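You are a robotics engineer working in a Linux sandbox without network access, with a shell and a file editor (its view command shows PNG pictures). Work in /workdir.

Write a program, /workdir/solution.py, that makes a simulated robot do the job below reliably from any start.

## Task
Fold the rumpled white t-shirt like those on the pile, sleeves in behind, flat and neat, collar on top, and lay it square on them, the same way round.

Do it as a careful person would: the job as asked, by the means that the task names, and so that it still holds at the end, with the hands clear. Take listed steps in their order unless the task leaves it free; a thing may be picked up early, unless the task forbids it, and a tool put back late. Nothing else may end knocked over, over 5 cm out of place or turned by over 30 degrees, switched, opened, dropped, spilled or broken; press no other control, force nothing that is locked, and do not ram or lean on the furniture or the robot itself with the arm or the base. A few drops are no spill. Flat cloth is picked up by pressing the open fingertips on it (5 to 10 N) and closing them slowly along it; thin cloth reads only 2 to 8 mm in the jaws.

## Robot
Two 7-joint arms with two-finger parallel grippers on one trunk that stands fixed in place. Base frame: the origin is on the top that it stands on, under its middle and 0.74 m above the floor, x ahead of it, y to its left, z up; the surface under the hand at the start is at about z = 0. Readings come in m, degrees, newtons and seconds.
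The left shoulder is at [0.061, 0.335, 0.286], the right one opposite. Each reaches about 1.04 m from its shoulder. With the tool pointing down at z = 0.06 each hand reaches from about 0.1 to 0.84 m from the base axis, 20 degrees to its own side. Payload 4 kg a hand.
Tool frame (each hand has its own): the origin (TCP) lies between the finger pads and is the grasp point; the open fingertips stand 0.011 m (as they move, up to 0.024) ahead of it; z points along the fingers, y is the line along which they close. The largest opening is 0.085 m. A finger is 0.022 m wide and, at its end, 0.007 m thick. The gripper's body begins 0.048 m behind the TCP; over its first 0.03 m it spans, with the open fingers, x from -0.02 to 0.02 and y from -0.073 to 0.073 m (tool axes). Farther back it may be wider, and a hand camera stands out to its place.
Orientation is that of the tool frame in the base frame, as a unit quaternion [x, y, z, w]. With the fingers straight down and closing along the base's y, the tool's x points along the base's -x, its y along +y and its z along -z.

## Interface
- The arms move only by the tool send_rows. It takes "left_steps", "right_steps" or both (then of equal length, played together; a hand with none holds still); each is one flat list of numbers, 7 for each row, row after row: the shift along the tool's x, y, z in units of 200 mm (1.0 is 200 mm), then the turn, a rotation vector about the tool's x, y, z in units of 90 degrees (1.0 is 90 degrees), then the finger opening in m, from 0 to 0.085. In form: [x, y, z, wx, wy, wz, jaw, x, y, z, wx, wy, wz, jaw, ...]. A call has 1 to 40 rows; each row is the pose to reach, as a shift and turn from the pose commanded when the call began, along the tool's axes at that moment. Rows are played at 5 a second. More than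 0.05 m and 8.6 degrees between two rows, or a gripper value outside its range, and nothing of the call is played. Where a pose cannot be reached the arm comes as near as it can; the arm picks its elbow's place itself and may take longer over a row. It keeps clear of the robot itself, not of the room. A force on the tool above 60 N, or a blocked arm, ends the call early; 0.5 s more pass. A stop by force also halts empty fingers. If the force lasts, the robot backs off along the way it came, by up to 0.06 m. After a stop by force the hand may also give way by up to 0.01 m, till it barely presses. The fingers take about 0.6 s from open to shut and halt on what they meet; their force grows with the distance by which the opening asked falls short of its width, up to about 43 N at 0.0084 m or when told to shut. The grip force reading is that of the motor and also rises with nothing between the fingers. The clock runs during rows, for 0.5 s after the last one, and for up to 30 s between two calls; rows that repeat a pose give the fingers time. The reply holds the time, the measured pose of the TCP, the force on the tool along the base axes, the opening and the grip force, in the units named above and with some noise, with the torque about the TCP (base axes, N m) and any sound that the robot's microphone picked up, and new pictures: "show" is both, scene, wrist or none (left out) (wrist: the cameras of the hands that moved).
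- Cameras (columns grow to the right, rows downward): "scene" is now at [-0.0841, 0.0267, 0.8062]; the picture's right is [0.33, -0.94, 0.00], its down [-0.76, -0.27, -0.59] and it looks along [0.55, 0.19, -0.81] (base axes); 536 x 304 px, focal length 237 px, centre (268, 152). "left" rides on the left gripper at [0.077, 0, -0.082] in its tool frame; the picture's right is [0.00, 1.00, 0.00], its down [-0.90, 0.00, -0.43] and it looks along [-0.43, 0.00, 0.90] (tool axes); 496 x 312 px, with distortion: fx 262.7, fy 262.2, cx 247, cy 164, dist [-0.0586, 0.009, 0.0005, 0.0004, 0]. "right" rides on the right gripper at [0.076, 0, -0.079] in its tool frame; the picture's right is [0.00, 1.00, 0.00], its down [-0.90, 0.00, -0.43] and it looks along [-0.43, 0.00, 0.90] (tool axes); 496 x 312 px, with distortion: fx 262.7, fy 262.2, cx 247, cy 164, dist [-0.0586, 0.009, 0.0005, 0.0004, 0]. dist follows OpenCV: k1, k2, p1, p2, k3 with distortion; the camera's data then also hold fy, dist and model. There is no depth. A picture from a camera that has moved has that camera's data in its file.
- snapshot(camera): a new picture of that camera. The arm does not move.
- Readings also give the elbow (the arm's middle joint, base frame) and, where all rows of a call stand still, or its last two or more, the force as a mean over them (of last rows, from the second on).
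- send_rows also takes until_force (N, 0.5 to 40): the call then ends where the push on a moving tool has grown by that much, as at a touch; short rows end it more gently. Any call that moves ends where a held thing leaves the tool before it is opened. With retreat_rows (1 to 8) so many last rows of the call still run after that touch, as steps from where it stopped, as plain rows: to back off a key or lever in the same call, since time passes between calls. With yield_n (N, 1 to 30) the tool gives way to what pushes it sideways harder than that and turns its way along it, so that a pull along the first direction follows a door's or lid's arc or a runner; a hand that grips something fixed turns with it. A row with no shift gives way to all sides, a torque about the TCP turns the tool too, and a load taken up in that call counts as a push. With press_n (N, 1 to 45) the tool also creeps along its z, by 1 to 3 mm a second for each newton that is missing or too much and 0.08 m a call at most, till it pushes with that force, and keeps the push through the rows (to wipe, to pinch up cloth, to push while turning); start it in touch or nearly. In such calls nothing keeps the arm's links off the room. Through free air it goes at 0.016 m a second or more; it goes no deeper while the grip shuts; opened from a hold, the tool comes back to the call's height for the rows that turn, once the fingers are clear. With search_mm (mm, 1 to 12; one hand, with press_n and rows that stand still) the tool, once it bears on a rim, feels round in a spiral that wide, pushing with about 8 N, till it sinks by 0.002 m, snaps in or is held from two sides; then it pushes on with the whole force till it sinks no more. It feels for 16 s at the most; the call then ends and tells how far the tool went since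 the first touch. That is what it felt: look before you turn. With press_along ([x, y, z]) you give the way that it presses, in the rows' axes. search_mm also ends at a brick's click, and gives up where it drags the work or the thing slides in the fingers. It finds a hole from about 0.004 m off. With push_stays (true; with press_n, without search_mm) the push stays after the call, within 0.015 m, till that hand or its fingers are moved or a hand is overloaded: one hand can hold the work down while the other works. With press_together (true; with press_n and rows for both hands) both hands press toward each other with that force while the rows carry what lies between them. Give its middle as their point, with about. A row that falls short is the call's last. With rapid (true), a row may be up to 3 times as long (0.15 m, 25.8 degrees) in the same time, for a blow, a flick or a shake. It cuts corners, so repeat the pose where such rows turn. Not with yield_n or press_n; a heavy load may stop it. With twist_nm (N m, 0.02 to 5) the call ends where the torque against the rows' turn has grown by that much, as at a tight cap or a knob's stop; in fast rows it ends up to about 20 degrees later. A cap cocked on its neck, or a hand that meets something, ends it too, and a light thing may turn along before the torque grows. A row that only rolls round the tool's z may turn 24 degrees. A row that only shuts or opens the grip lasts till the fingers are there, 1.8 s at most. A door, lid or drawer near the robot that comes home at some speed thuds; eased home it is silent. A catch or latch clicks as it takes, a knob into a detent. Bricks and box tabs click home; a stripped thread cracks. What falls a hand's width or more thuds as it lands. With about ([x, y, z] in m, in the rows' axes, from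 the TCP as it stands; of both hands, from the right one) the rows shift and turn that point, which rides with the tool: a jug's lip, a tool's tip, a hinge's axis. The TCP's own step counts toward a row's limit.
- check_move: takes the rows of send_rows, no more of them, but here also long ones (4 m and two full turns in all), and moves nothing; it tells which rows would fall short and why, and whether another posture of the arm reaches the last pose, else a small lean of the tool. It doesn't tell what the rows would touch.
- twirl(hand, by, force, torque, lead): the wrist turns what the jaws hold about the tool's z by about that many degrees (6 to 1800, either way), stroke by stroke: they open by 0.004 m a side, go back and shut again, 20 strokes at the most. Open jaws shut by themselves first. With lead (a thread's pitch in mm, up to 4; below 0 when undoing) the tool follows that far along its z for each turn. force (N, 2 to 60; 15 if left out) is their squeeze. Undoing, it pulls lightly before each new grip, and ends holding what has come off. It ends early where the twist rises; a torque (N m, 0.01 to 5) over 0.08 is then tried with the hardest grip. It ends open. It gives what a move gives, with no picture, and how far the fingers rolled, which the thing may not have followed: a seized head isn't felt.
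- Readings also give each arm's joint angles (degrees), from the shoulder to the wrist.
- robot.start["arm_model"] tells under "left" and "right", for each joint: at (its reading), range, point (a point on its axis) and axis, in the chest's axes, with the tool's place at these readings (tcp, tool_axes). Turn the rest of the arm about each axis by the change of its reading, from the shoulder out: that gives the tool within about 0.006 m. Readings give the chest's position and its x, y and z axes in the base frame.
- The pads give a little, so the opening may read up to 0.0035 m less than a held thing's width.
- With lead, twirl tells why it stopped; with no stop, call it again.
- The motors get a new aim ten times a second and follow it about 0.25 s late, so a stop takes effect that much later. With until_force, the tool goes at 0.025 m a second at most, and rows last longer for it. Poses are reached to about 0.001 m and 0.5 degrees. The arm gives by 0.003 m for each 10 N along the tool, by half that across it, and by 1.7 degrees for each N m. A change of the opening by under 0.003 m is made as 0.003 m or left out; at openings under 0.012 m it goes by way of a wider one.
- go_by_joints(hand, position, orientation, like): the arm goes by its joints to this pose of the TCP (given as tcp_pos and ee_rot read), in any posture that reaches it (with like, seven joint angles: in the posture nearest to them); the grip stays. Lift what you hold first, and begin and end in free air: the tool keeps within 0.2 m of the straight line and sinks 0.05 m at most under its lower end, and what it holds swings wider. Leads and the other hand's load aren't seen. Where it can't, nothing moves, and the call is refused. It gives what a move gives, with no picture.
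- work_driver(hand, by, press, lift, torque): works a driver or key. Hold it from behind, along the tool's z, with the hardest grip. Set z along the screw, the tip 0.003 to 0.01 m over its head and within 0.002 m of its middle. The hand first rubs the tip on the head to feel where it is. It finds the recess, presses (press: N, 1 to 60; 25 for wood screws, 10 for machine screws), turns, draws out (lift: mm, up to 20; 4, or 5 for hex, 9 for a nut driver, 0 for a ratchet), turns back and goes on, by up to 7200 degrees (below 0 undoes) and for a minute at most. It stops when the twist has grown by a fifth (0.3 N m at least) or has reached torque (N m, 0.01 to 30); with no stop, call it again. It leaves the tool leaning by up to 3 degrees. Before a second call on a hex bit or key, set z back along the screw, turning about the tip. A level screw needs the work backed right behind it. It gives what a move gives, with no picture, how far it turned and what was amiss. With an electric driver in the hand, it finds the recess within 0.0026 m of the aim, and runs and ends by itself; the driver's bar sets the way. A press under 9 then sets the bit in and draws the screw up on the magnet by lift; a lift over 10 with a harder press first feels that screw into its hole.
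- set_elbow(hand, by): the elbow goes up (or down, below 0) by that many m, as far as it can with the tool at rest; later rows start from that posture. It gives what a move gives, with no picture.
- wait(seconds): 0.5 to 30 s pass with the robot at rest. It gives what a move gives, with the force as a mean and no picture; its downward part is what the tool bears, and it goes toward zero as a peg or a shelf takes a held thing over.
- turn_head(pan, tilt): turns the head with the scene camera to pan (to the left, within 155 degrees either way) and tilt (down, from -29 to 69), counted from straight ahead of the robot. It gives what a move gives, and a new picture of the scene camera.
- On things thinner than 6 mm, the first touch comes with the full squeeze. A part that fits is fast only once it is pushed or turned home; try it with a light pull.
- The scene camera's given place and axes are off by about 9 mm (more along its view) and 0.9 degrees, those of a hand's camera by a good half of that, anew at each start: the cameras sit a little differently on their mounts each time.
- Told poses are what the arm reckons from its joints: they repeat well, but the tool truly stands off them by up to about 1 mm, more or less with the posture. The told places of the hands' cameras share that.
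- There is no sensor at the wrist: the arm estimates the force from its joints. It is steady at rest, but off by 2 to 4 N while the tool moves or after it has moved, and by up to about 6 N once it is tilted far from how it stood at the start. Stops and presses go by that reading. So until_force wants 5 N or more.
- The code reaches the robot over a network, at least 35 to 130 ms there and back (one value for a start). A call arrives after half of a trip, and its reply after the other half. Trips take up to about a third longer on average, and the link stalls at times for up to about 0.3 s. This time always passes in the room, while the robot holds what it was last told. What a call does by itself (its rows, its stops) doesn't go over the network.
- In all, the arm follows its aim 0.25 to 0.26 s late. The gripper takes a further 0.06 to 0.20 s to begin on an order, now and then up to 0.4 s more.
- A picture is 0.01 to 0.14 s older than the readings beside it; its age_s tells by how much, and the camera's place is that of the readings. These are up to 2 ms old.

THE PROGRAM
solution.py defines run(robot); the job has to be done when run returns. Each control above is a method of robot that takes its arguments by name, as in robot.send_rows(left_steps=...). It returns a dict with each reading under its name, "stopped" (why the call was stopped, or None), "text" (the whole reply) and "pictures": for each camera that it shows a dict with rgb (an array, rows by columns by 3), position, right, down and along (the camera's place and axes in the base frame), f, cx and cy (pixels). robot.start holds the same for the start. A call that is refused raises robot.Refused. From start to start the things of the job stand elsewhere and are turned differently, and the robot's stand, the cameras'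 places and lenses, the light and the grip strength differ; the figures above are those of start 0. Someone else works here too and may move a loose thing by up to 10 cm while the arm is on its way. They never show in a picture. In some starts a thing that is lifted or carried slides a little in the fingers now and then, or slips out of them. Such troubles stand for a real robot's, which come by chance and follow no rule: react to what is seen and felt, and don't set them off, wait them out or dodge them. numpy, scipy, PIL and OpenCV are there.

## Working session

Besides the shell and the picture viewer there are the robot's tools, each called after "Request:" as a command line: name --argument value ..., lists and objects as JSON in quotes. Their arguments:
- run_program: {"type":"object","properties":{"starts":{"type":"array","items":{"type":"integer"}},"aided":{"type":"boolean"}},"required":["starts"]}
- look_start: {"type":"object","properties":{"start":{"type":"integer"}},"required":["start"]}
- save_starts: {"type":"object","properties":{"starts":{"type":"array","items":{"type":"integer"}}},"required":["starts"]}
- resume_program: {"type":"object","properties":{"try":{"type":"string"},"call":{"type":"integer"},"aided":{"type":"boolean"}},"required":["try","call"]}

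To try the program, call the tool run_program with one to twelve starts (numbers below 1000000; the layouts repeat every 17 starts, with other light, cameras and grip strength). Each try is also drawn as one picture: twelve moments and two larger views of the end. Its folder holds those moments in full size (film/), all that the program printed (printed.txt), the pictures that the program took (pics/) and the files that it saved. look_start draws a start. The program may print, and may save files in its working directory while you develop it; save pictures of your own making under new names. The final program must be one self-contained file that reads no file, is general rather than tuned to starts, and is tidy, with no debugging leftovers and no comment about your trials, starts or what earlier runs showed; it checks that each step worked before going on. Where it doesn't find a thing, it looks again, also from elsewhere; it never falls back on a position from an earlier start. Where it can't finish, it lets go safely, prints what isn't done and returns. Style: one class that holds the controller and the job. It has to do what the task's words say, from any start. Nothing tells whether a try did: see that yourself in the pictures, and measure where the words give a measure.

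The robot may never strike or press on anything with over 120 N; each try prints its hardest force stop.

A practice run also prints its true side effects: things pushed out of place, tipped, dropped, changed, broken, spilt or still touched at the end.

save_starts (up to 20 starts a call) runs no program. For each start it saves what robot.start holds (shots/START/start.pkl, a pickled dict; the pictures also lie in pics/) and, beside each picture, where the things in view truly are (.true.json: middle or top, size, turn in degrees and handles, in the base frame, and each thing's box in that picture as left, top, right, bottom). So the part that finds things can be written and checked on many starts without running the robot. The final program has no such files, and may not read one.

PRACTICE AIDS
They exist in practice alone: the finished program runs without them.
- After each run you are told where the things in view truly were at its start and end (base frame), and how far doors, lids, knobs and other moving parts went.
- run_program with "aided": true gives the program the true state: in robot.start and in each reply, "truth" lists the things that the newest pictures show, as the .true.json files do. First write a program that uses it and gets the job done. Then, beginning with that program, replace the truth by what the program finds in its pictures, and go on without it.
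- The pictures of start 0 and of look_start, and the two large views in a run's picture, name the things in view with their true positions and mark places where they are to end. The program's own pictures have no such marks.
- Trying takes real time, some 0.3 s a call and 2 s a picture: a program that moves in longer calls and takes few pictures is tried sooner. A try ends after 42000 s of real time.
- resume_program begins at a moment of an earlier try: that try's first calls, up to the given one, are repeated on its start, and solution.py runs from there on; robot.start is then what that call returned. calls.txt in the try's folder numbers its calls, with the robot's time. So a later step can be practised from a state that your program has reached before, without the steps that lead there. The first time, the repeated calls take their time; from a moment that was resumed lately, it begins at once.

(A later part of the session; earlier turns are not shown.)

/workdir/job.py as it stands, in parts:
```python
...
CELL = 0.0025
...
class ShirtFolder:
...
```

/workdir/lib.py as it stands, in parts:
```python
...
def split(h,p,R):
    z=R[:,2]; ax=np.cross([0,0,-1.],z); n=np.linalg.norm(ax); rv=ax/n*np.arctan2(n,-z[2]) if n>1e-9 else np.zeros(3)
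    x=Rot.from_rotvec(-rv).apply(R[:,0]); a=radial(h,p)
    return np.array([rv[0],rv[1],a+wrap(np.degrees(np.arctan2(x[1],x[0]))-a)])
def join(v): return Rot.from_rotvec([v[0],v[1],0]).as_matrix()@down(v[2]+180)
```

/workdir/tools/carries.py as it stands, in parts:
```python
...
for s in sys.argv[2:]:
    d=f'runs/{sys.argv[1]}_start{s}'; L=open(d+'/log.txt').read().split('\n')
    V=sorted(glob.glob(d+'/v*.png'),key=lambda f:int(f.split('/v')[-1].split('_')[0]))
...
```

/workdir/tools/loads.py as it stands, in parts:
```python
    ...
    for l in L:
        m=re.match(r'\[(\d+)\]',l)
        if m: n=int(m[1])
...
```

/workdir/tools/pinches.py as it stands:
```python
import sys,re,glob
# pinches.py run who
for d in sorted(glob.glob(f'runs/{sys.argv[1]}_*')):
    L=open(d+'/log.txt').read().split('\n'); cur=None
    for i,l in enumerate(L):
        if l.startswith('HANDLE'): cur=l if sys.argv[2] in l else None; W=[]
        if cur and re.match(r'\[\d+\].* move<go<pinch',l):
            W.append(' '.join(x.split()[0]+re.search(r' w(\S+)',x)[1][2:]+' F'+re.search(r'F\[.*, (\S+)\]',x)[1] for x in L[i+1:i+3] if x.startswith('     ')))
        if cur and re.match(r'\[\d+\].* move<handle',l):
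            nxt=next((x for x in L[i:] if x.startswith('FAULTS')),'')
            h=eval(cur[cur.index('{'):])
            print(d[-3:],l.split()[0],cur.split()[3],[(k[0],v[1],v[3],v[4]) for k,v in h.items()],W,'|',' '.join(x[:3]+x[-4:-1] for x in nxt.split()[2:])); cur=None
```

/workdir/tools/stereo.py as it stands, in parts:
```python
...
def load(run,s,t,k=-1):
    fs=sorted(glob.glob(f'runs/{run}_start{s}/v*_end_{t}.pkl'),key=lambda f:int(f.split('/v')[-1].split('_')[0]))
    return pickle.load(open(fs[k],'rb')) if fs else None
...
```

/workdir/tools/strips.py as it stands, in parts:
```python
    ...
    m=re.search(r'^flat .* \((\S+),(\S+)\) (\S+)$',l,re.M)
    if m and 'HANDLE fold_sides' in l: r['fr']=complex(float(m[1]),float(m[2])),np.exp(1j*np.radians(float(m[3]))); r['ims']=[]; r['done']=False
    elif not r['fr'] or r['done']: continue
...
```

View /workdir/view/s.png

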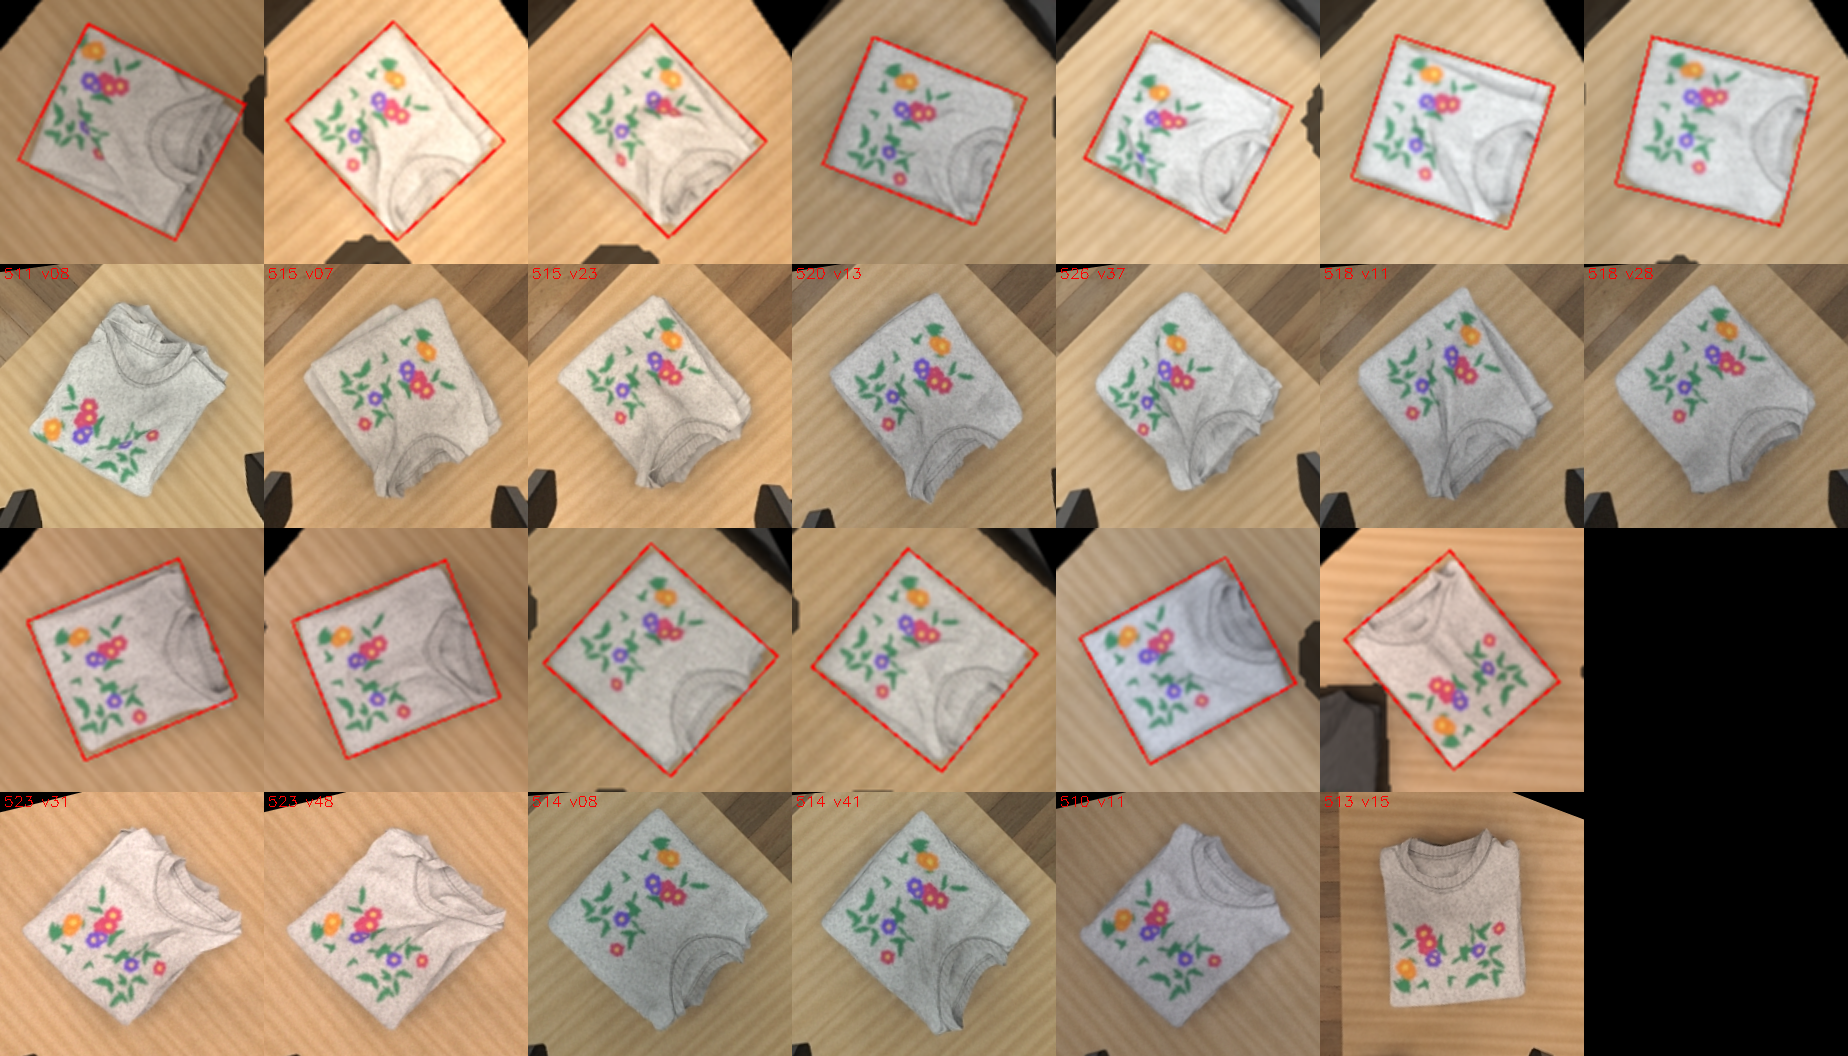

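```bash
cd /workdir; cat > tools/halves.py <<'EOF'
# halves.py RUN starts: strip before each half fold and the packet after it, both with the collar up
import sys,glob,re,cv2,numpy as np,pickle,json
sys.path.insert(0,'/workdir')
from job import *
flat=ShirtFolder.flattened
T=[]
def view(d,n,centre,way,z,hl,hw):
    v=pickle.load(open(f'{d}/look{n:03d}.pkl','rb')); o,rgb=v[0],v[1]
    a=np.arange(-hl,hl,0.00125); b=np.arange(-hw,hw,0.00125); at=(centre+way*(-a[:,None]-1j*b[None,:])-o)/CELL
    return cv2.remap(rgb,at.imag.astype('f4'),at.real.astype('f4'),cv2.INTER_CUBIC)[...,::-1].copy()
for s in sys.argv[2:]:
    d=f'runs/{sys.argv[1]}_start{s}'; L=open(d+'/log.txt').read().split('\n'); n=0; st=None
    for l in L:
        m=re.match(r'\[(\d+)\]',l)
        if m: n=int(m[1])
        if l.startswith('LOOK'): look=n; c=complex(*eval(l.split()[1]))
        if l.startswith('flat'): w=np.exp(1j*np.radians(int(l.split()[-1]))); order=[]
        if l.startswith('sides'):
            p=l.split(); order.append((p[1],p[2])); w=w*np.exp(1j*np.radians(int(p[4])))
        if l.startswith('HANDLE fold_in_half'): st=(look,c,w,n); first='+' if float(order[0][0])<0.12 else '-'
        if l.startswith('packet') and st:
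            p=l.split(); a=view(d,*st[:3],0,0.24,0.13); b=view(d,look,complex(*eval(p[4])),np.exp(1j*np.radians(int(p[5]))),0,0.14,0.13)
            cv2.putText(a,f'{s} @{st[3]} first{first}',(3,14),0,0.5,(0,0,255),1); T.append(np.vstack([a,b])); st=None
cols=9
while len(T)%cols: T.append(T[0]*0)
cv2.imwrite('view/s.png',np.vstack([np.hstack(T[i:i+cols]) for i in range(0,len(T),cols)]))
EOF
python3 tools/halves.py 033 510 511 513 514 515 516 518 520 522 523 526; python3 tools/pinches.py 033 fold_in_half; sed -n 1059,1174p job.py; sed -n 1365,1482p job.py
```

```text
510 [138] 1.5 [('l', 9, 0, 6), ('r', 9, 0, 9)] ['l0068 F-26 r0082 F137'] | ple0.0 bul0.2 mid0.3 cor0.3 siz0.4
511 [118] 2.9 [('l', 6, 0, 9), ('r', 9, 0, 9)] ['l0025 F19 r004 F96'] | ple0.0 bul0.3 mid0.6 cor0.5 siz0.2
513 [150] 3.9 [('l', 9, 0, 13), ('r', 19, 0, 9)] ['l008 F-47 r0071 F-10'] | ple0.5 bul0.2 mid0.3 cor0.4 siz0.6
514 [113] 1.0 [('r', 6, 0, 9), ('l', 13, 0, 9)] ['l0076 F42 r006 F-81'] | ple0.0 bul0.3 mid0.2 cor0.5 siz0.4
514 [377] 1.3 [('r', 13, 0, 6), ('l', 9, 0, 13)] ['l0032 F34 r0068 F-68'] | ple0.0 bul0.1 mid0.0 cor0.4 siz0.5
515 [103] 1.9 [('r', 9, 0, 13), ('l', 19, 0, 13)] ['l0064 F48 r0044 F-70'] | ple0.3 bul0.3 mid0.4 cor0.5 siz0.4
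515 [221] 1.6 [('r', 9, 0, 13), ('l', 19, 0, 13)] ['l004 F47 r0048 F-70'] | ple0.0 bul0.1 mid0.1 cor0.3 siz0.4
516 [202] 7.9 [('r', 9, 0, 19), ('l', 9, 0, 19)] ['l0052 F61 r0056 F-122'] | ple0.0 bul0.1 mid0.5 cor0.5 siz0.3
518 [117] 1.8 [('l', 6, 0, 6), ('r', 9, 0, 9)] ['l0038 F-6 r0035 F73'] | ple0.5 bul0.4 mid0.2 cor0.4 siz0.4
518 [231] 1.2 [('l', 6, 0, 9), ('r', 9, 0, 6)] ['l0038 F-10 r0035 F93'] | ple0.0 bul0.2 mid0.6 cor0.5 siz0.2
520 [159] 1.3 [('l', 6, 0, 6), ('r', 9, 0, 9)] ['l0047 F-23 r0053 F85'] | ple0.0 bul0.2 mid0.2 cor0.3 siz0.6
522 [132] 6.2 [('l', 19, 0, 19), ('r', 9, 0, 13)] ['l0075 F-19 r0048 F-41'] | ple0.2 bul0.2 mid0.3 cor0.5 siz0.4
523 [205] 0.9 [('l', 0, 0, 0), ('r', 0, 0, 0)] ['l0044 F-34 r004 F126'] | ple0.0 bul1.0 mid0.0 cor1.1 siz0.5
523 [359] 1.6 [('l', 6, 0, 0), ('r', 0, 0, 6)] ['l0052 F-14 r0027 F130'] | ple0.0 bul0.4 mid0.3 cor0.7 siz0.5
523 [510] 4.7 [('l', 6, 0, 0), ('r', 0, 0, 6)] ['l0064 F-34 r0027 F130'] | ple0.0 bul0.3 mid0.0 cor0.4 siz0.5
526 [217] 3.5 [('l', 9, 0, 19), ('r', 13, 0, 9)] ['l0064 F12 r0064 F-116'] | ple0.1 bul1.3 mid0.6 cor0.8 siz1.0
526 [352] 0.8 [('l', 6, 0, 6), ('r', 9, 0, 9)] ['l0067 F-20 r0041 F82'] | ple0.0 bul0.5 mid0.9 cor0.8 siz0.4
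    def holds(self, hand):
        return self.jaw[hand] == 0 and self.now[hand + "_grip_width"] > 0.0008

    def still_there(self, hand):
        """Whether the newest picture of a hand shows the cloth below it where it was seen before."""
        below, eye = place(self.pose_of(hand)), self.picture(hand)["position"]
        cells = grid(below, 0.2)
        sights = cells + (cells - place(eye)) * np.linspace(0, self.view.z, 5)[:, None, None] / (eye[2] - self.view.z)
        cloth, seen = (sample(mask, self.view.cells, sights, 0) > 0 for mask in (self.view.mask, self.view.seen))
        bare, cloth, seen = ~grown(cloth.any(0), 5), cloth[0], seen.all(0)
        view = self.top_view(hand, cells, self.view.z, self.view.with_pile, bare)
        known = view.seen & seen & (np.abs(cells - below) < 0.09)
        wrong = known & np.where(view.cloth, bare, grown(cloth, -5))
        return (view.seen & bare).sum() < 30 or wrong.sum() <= 0.08 * known.sum()

    @staticmethod
    def pinching(p, inward, width, gap):
        """The pose at which the fingertips, that far apart, stand gap over the table with the inner one at p."""
        x, z = tool_axes(p)
        ahead = np.interp(width, [0, 0.03, 0.05, 0.065, 0.085], [FINGER, 0.0232, 0.0205, 0.0175, 0.011])
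        rise = abs(np.cross(z, x)[2])
        return changed(p, -inward * width / 2, 0.009 * abs(x[2]) + (width / 2 + 0.005) * rise - ahead * z[2] + gap, width)

    def approach(self, choice, opening):
        """Brings the open fingers over their places, parks an idle arm and makes sure that the work can be done."""
        if choice.cost > FEASIBLE:
            raise Mishap("the arms cannot do that there")
        goals, hovers = {}, {}
        for hand, poses, q in zip(choice.hands, choice.poses, choice.postures):
            goals[hand], hovers[hand] = q, [changed(poses[0], jaw=opening)]
            if len(choice.hands) == 1:
                passed = self.follow(hand, q, between(poses, 5))
                goals[OTHER[hand]] = self.parking(OTHER[hand], passed, place(poses[0]))[0]
        self.travel(goals)
        self.move(hovers, "wrist")
        if not all(self.still_there(hand) for hand in choice.hands):
            raise Mishap("the cloth has moved")
        if not self.in_reach(dict(zip(choice.hands, choice.poses[:, 1:]))):
            raise Mishap("the arms would fall short")

    def pinch(self, choice, gap, opening):
        """Presses the open fingertips on the cloth and closes the outer finger toward the inner one."""
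        empty = {hand: (poses[1], inward) for hand, poses, inward in zip(choice.hands, choice.poses, choice.inward)}

        def go(*stages):
            self.move({hand: [self.pinching(*spot, share * opening, gap + above) for share, above in stages]
                       for hand, spot in empty.items()})

        for _ in range(3):
            go((1, 0.02), (1, 0.005), (1, 0), *[(width / opening, 0) for width in np.arange(opening, 0.014, -0.0078)],
               *[(0, 0)] * 4)
            empty = {hand: (changed(p, 0.005 * inward), inward) for hand, (p, inward) in empty.items()
                     if not self.holds(hand)}
            if not empty:
                return
            go((0, 0.02), (1, 0.02))
            gap -= 0.001
        raise Mishap("the cloth was not caught")

    def handle(self, choice, gap=0.0005, opening=OPENING, parting=None, least=0.0):
        """Pinches the cloth, takes it along the chosen ways and brushes over its edge, or gently parts the fingers so far."""
        self.approach(choice, opening)
        self.pinch(choice, gap, opening)
        self.trail, ways = dict(zip(choice.hands, choice.poses[:, 1:-2])), {}
        if min(self.now[hand + "_grip_width"] for hand in choice.hands) < least:
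            self.misses += 1
            raise Mishap("too few layers were caught")
        for hand, poses in zip(choice.hands, choice.poses):
            end, swept, lifted = (changed(p, jaw=parting or OPENING) for p in poses[-3:])
            release = [changed(end, jaw=0.017), swept] if parting else [end, changed((end + swept) / 2, z=end[2] + 0.002)]
            ways[hand] = [*poses[2:-2], poses[-3], *release, swept, lifted]
        self.move(ways)
        self.trail, self.doubt = {}, 0.0

    @contextmanager
    def recovering(self):
        """After a mishap in the steps within, frees the hands for another try."""
        try:
            yield
        except Mishap as mishap:
            print("trying again:", mishap)
            self.let_go()

    def let_go(self):
        """Takes held cloth back the way it came, opens the hands and raises them."""
        trail, self.trail = self.trail, {}
        self.doubt = min(self.doubt + 0.7, 2.8)
        try:
            if any(self.holds(hand) for hand in trail):
                fine = {hand: between(poses, 8) for hand, poses in trail.items()}
                reached = sum(np.linalg.norm(poses[:, :3] - self.pose_of(hand)[:3], axis=1)
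                              for hand, poses in fine.items()).argmin()
                self.move({hand: [changed(p, z=max(p[2], 0.05)) for p in poses[[reached, *range(reached // 8 * 8, -1, -8)]]]
                           for hand, poses in fine.items()})
        except Mishap as mishap:
            print("letting go here:", mishap)
        for hand in HANDS:
            p = changed(self.pose_of(hand), jaw=max(self.jaw[hand], 0.05))
            try:
                self.move({hand: [p, changed(p, z=max(p[2], HOVER))]})
            except Mishap as mishap:
                print(f"the {hand} hand stays low:", mishap)

    @staticmethod
    def laying(held, inward, lifted, end, way, turn, drop, drag, stretch=0.0):
        """Ways on which two hands lift cloth that then hangs by drop, turn it and draw it down flat along way."""
        centre, low, high = held.mean(-1), FINGER + drop + 0.025, FINGER + drop + 0.05
        start, off = end - way * (drop + drag), (held - centre[..., None])[..., None]
        centres = np.stack(np.broadcast_arrays(centre, lifted, (lifted + start) / 2, start, end - 0.05 * way, end), 1)
        turns = np.exp(1j * np.angle(turn)[:, None] * np.array([0, 0.3, 0.65, 1, 1, 1]))[:, None]
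        apart = off + unit(off) * stretch * np.array([0, 0.3, 0.5, 0.5, 0.5, 0.5])
        return (centres[:, None] + apart * turns,
                np.array([FINGER, high, high, low, 0.06, FINGER + 0.008]), np.asarray(inward)[..., None] * turns)

    # ------------------------------------------------------------ spreading out


    @staticmethod
    def side_fold(edges, side, line):
        """Ways on the shirt that turn points of one side over the line at that distance from its middle."""
        sleeve = edges.real[:, None] > 0.2
        line = line + 0.001 + 0.003 * sleeve        # the yoke folds in a wide bend, so the sleeve is taken less far
        radius = np.maximum(side * edges.imag[:, None] - SIDE_BITE - line, 0.01)
        z = FINGER + (0.75 * radius + 0.008) * np.sin(ARC) + 0.013 * ARC / np.pi
        return edges.real[:, None] + 0.013 * sleeve * ARC / np.pi + 1j * side * (line + radius * np.cos(ARC)), z, -1j * side

    @staticmethod
    def half_fold(edges, hem, drag):
        """Ways on the shirt that draw it along by the shoulders and then take them over to the middle of the hem."""
        held, off = edges[:, None] - DEEP_BITE, edges.imag - edges.imag.mean()
        radius = (hem - 0.004 + DEEP_BITE + 1j * (off + 0.004 * np.sign(off))[:, None] - held) / 2
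        arc = np.r_[0, ARC]
        z = FINGER + 0.75 * np.abs(radius) * np.sin(arc) + 0.008 + 0.01 * arc / np.pi
        return np.c_[held, held + drag + radius * (1 - np.cos(arc))], np.c_[[FINGER, FINGER], z], -1

    def plan_fold(self, shirt, at, z, inward, **manner):
        """The best way to follow ways on the shirt, pinching square to the edge or askew."""
        twists = np.array(list(product((0, 0.35, -0.35), repeat=len(at))))[..., None]
        plan = self.plan(shirt.origin + shirt.way * at, z, shirt.way * inward * np.exp(1j * twists), **manner)
        return self.choose(plan, 4 * np.abs(twists).sum((1, 2)))

    def sticking_out(self, view, shirt, side, line):
        """The points of the hem and of the sleeve, toward its shoulder, that lie well beyond a fold line."""
        local = (view.cells - shirt.origin) / shirt.way
        hidden = ~view.seen & grown(view.mask, 14) & (np.abs(local.imag) < min(shirt.reach[side], HALF_WIDTH))
        local, edges = local[view.mask | hidden & (self.pattern_distance(local) < 0)], []
        hem, local = local.real[np.abs(local.imag) < line].min(), local[side * local.imag > line + 0.018]
        for part in (local[np.abs(local.real - hem - 0.03) < 0.012], local[local.real > 0.2]):
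            if len(part) > 15:
                score = side * part.imag + 0.25 * part.real
                outer = np.sort(part.real[score > np.percentile(score, 99) - 0.02])
                along = outer[len(outer) // 2]
                edges.append(along + 1j * side * np.percentile(side * part.imag[np.abs(part.real - along) < 0.012], 98))
        return np.array(edges)

    def refit(self, view, shirt, folded):
        """The place of a shirt and how far its sides reach, after the named side, if any, has been folded in."""
        def distance(at, reach):
            one, other = (reach if side == folded else shirt.reach[side] for side in (1, -1))
            return np.max([self.pattern_distance(at), at.imag - one, -at.imag - other], axis=0)

        fits = []
        for reach in (self.pile.width / 2, HALF_WIDTH + 0.05):
            origin = view.centre - shirt.way * self.pattern_cells[distance(self.pattern_cells, reach) < 0].mean()
            fits.append(self.fitted(view, distance, [origin.real, origin.imag, np.angle(shirt.way), reach]))
        fit = min(fits, key=lambda one: one.miss - 0.03 * one.match)
        if fit.match < 0.78:
            raise Misshapen("the shirt lost its shape")
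        fit.reach = {side: fit.rest[0] if side == folded else shirt.reach[side] for side in (1, -1)}
        return fit

    def fold_sides(self, shirt):
        """Folds one side and then the other onto the back, till nothing sticks out."""
        half, folds, view, side = self.pile.width / 2 - 0.0045, 0, self.view, 0
        shirt.reach = {1: 1.0, -1: 1.0}
        sides = sorted((1, -1), key=lambda s: box_distance(shirt.origin + shirt.way * (MIDDLE + 0.2j * s), self.pile))
        for _ in range(10):
            with self.recovering():
                if view is None:
                    view = self.look()
                    shirt = self.refit(view, shirt, side)
                seen, view = view, None
                for side in sides:
                    other = shirt.reach[-side]
                    line = np.clip(2 * half - other, half - 0.008, half + 0.008) if other < half + 0.025 else half
                    edges = self.sticking_out(seen, shirt, side, line if folds < 2 else max(line, half) + 0.006)
                    if len(edges):
                        break
                else:
                    return shirt
                if folds == 5:
                    break
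                for some in (edges, edges[-1:]):
                    choice = self.plan_fold(shirt, *self.side_fold(some, side, line), **SIDEWAYS)
                    if choice.cost <= FEASIBLE and self.doubt < 2:
                        break
                self.handle(choice, opening=SIDEWAYS["opening"], parting=OPENING)
                folds += 1
        raise Misshapen("the sides do not stay folded")

    def plan_half_fold(self, shirt, edges, hem):
        """The best way to fold the strip in half, with the tools upright but for a small tilt toward the hem."""
        options = []
        for drag, later in zip(DRAGS, self.dragging_cost(shirt.origin + shirt.way * hem, shirt.way, DRAGS)):
            for leans, extra in ((FINE_LEANS - 0.12j, 0), (FINE_LEANS, 3), (LOW_LEANS - 0.06j, 6)):
                choice = self.plan_fold(shirt, *self.half_fold(edges, hem, drag), leans=leans, **LENGTHWAYS)
                choice.total, choice.drag = choice.total + extra + later, drag
                options.append(choice)
        return min(options, key=lambda option: option.total)

    def fold_in_half(self, shirt):
        """Folds the collar end of the strip over to the hem; returns the way to the packet's open end."""
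        view, strip_area = self.view, self.view.mask.sum()
        for _ in range(5):
            with self.recovering():
                if view is None:
                    view = self.look()
                    if view.mask.sum() < 0.7 * strip_area:
                        return -shirt.way
                    shirt = self.refit(view, shirt, 0)
                seen, view = view, None
                local = (seen.cells[seen.mask] - shirt.origin) / shirt.way
                hem, collar = np.percentile(local.real, [0.5, 99.8])
                hem_span, span = (np.percentile(local.imag[np.abs(local.real - end) < 0.06], [2, 98]) for end in (hem, collar))
                edges = [self.edge_near(seen, shirt.origin + shirt.way * (collar + 1j * across), -shirt.way)
                         for across in span + [0.015, -0.015]]
                if None in edges:
                    break
                choice = self.plan_half_fold(shirt, (np.array(edges) - shirt.origin) / shirt.way, hem + 1j * hem_span.mean())
                self.handle(choice, opening=LENGTHWAYS["opening"])
                self.last_seen = shirt.origin + shirt.way * (LENGTH / 4 + choice.drag)
                return -shirt.way
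        raise Misshapen("the shirt could not be folded in half")
```

View /workdir/view/s.png

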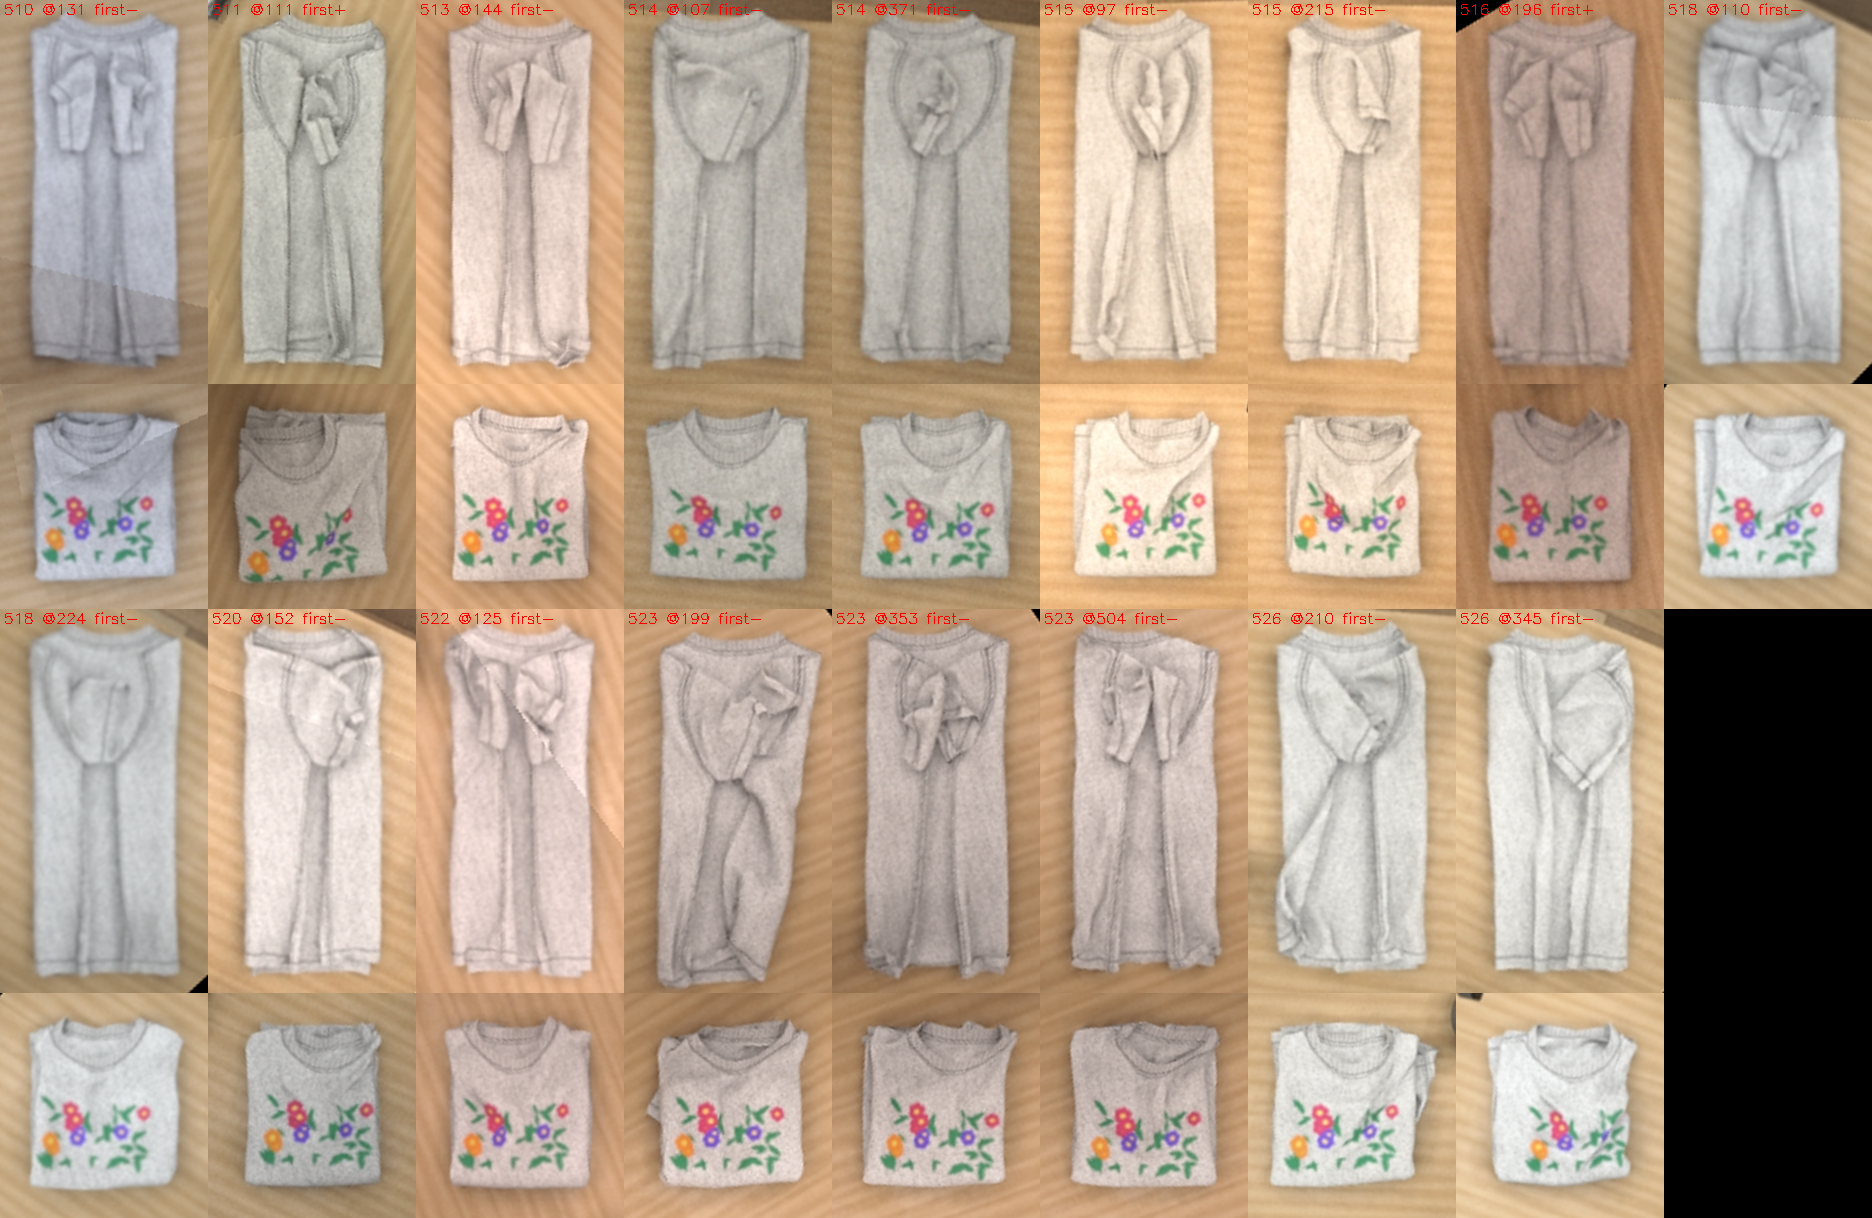

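```bash
cd /workdir; cat > tools/sides.py <<'EOF'
# sides.py RUN starts: flat shirt, after first and after second side fold (collar up)
import sys,glob,re,cv2,numpy as np,pickle,json
sys.path.insert(0,'/workdir')
from job import *
T=[]
def view(d,n,centre,way,hl,hw,step=0.0016):
    v=pickle.load(open(f'{d}/look{n:03d}.pkl','rb')); o,rgb=v[0],v[1]
    a=np.arange(-hl,hl,step); b=np.arange(-hw,hw,step); at=(centre+way*(-a[:,None]-1j*b[None,:])-o)/CELL
    im=cv2.remap(rgb,at.imag.astype('f4'),at.real.astype('f4'),cv2.INTER_CUBIC)[...,::-1].astype('f4')
    m=np.median(im[im.shape[0]//2-20:im.shape[0]//2+20,im.shape[1]//2-20:im.shape[1]//2+20]); im=np.clip((im/m-1)*300+175,0,255).astype('u1')
    for y in (-0.088,0,0.088): im[::6,int((hw+y)/step)]=(0,0,255)
    return im
for s in sys.argv[2:]:
    s,*which=s.split(':'); k=0
    d=f'runs/{sys.argv[1]}_start{s}'; L=open(d+'/log.txt').read().split('\n'); n=0; ims=[]
    for i,l in enumerate(L):
        m=re.match(r'\[(\d+)\]',l)
        if m: n=int(m[1])
        if l.startswith('LOOK'): look=n
        if l.startswith('flat'):
            p=l.split(); w=np.exp(1j*np.radians(int(p[-1]))); o=complex(*eval(p[-2])); ims=[view(d,look,o+0.215*w,w,0.235,0.26)]; txt=[]
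        if l.startswith('sides'):
            p=l.split(); ims.append(view(d,look,o+0.215*w,w,0.235,0.26)); txt.append(' '.join(p[1:6]))
        if l.startswith('HANDLE fold_sides'): txt.append(str([(h[0],v[1],v[4]) for h,v in eval(l[l.index('{'):]).items()]))
        if re.match(r'\[\d+\].* move<go<pinch<handle',l) and ims and txt and txt[-1].startswith('[(') : txt[-1]+=' '+' '.join(x.split()[0]+re.search(r' w(\S+)',x)[1][3:] for x in L[i+1:i+3] if x.startswith('     '))
        if l.startswith('HANDLE fold_in_half') and ims:
            k+=1
            if not which or str(k) in which:
                print(s,n,' | '.join(txt)); im=np.vstack([ims[0],ims[1],ims[-1]]); cv2.putText(im,f'{s} @{n}',(3,14),0,0.5,(0,0,255),1); T.append(im)
            ims=[]
cols=6
while len(T)%cols: T.append(T[0]*0)
cv2.imwrite('view/s.png',np.vstack([np.hstack(T[i:i+cols]) for i in range(0,len(T),cols)]))
EOF
python3 tools/sides.py 033 510 513 516 514:1 518:2 522 511 515 518:1 520 526:2
```

```text
510 131 [('r', 0, 0), ('l', 0, 0)] l054 r041 | 1.000 0.092 m0.94 1 (-0.000,-0.002) | [('r', 0, 0), ('l', 21, 10)] l031 r027 | 0.089 0.092 m0.96 0 (0.000,0.001)
513 144 [('l', 0, 0), ('r', 0, 0)] l052 r06 | 1.000 0.090 m0.95 0 (-0.002,0.001) | [('l', 0, 0), ('r', 0, 0)] l048 r036 | 0.082 0.090 m0.96 0 (-0.003,0.000)
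516 196 [('r', 10, 0), ('l', 10, 0)] l032 r02 | 0.096 1.000 m0.93 0 (-0.003,-0.002) | [('r', 0, 0), ('l', 0, 0)] l048 r028 | 0.096 0.081 m0.95 0 (-0.003,0.001)
514 107 [('r', 21, 21), ('l', 0, 0)] l024 r024 | 1.000 0.103 m0.95 -2 (-0.003,0.008) | [('l', 0, 10), ('r', 10, 10)] l024 r02 | 0.089 0.103 m0.96 1 (-0.001,-0.001)
518 224 [('r', 0, 21), ('l', 0, 0)] l048 r029 | 1.000 0.090 m0.94 -1 (-0.001,0.001) | [('r', 32, 32), ('l', 0, 0)] l019 r029 | 0.090 0.090 m0.95 1 (-0.004,-0.003)
522 125 [('r', 0, 0), ('l', 0, 0)] l056 r048 | 1.000 0.092 m0.92 1 (0.001,-0.002) | [('r', 32, 21), ('l', 21, 0)] l048 r023 | 0.083 0.092 m0.94 0 (-0.000,0.000)
511 111 [('r', 10, 10), ('l', 21, 0)] l065 r022 | 0.096 1.000 m0.95 1 (0.000,-0.002) | [('r', 0, 0), ('l', 0, 0)] l058 r032 | 0.096 0.080 m0.96 1 (0.000,-0.001)
515 97 [('r', 21, 21), ('l', 0, 0)] l032 r036 | 1.000 0.080 m0.94 -2 (-0.001,-0.006) | [('l', 10, 21), ('r', 10, 0)] l029 r036 | 0.096 0.080 m0.96 -1 (-0.004,0.002)
515 215 [('r', 21, 21), ('l', 0, 0)] l032 r029 | 1.000 0.086 m0.96 0 (-0.001,-0.001) | [('l', 10, 21), ('r', 10, 0)] l029 r052 | 0.082 0.086 m0.97 0 (-0.002,0.001)
518 110 [('r', 0, 21), ('l', 0, 0)] l029 r026 | 1.000 0.088 m0.94 -1 (0.001,0.001) | [('r', 32, 32), ('l', 0, 0)] l032 r026 | 0.087 0.088 m0.95 -1 (-0.001,0.003)
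520 152 [('r', 10, 21), ('l', 0, 0)] l06 r025 | 1.000 0.095 m0.96 0 (0.000,0.000) | [('r', 32, 32), ('l', 10, 10)] l027 r04 | 0.075 0.095 m0.95 1 (-0.002,-0.003)
526 345 [('r', 10, 21), ('l', 0, 0)] l023 r029 | 1.000 0.089 m0.92 -2 (-0.001,0.003) | [('r', 32, 32), ('l', 0, 0)] l035 r041 | 0.086 0.089 m0.95 1 (0.002,-0.003)
```

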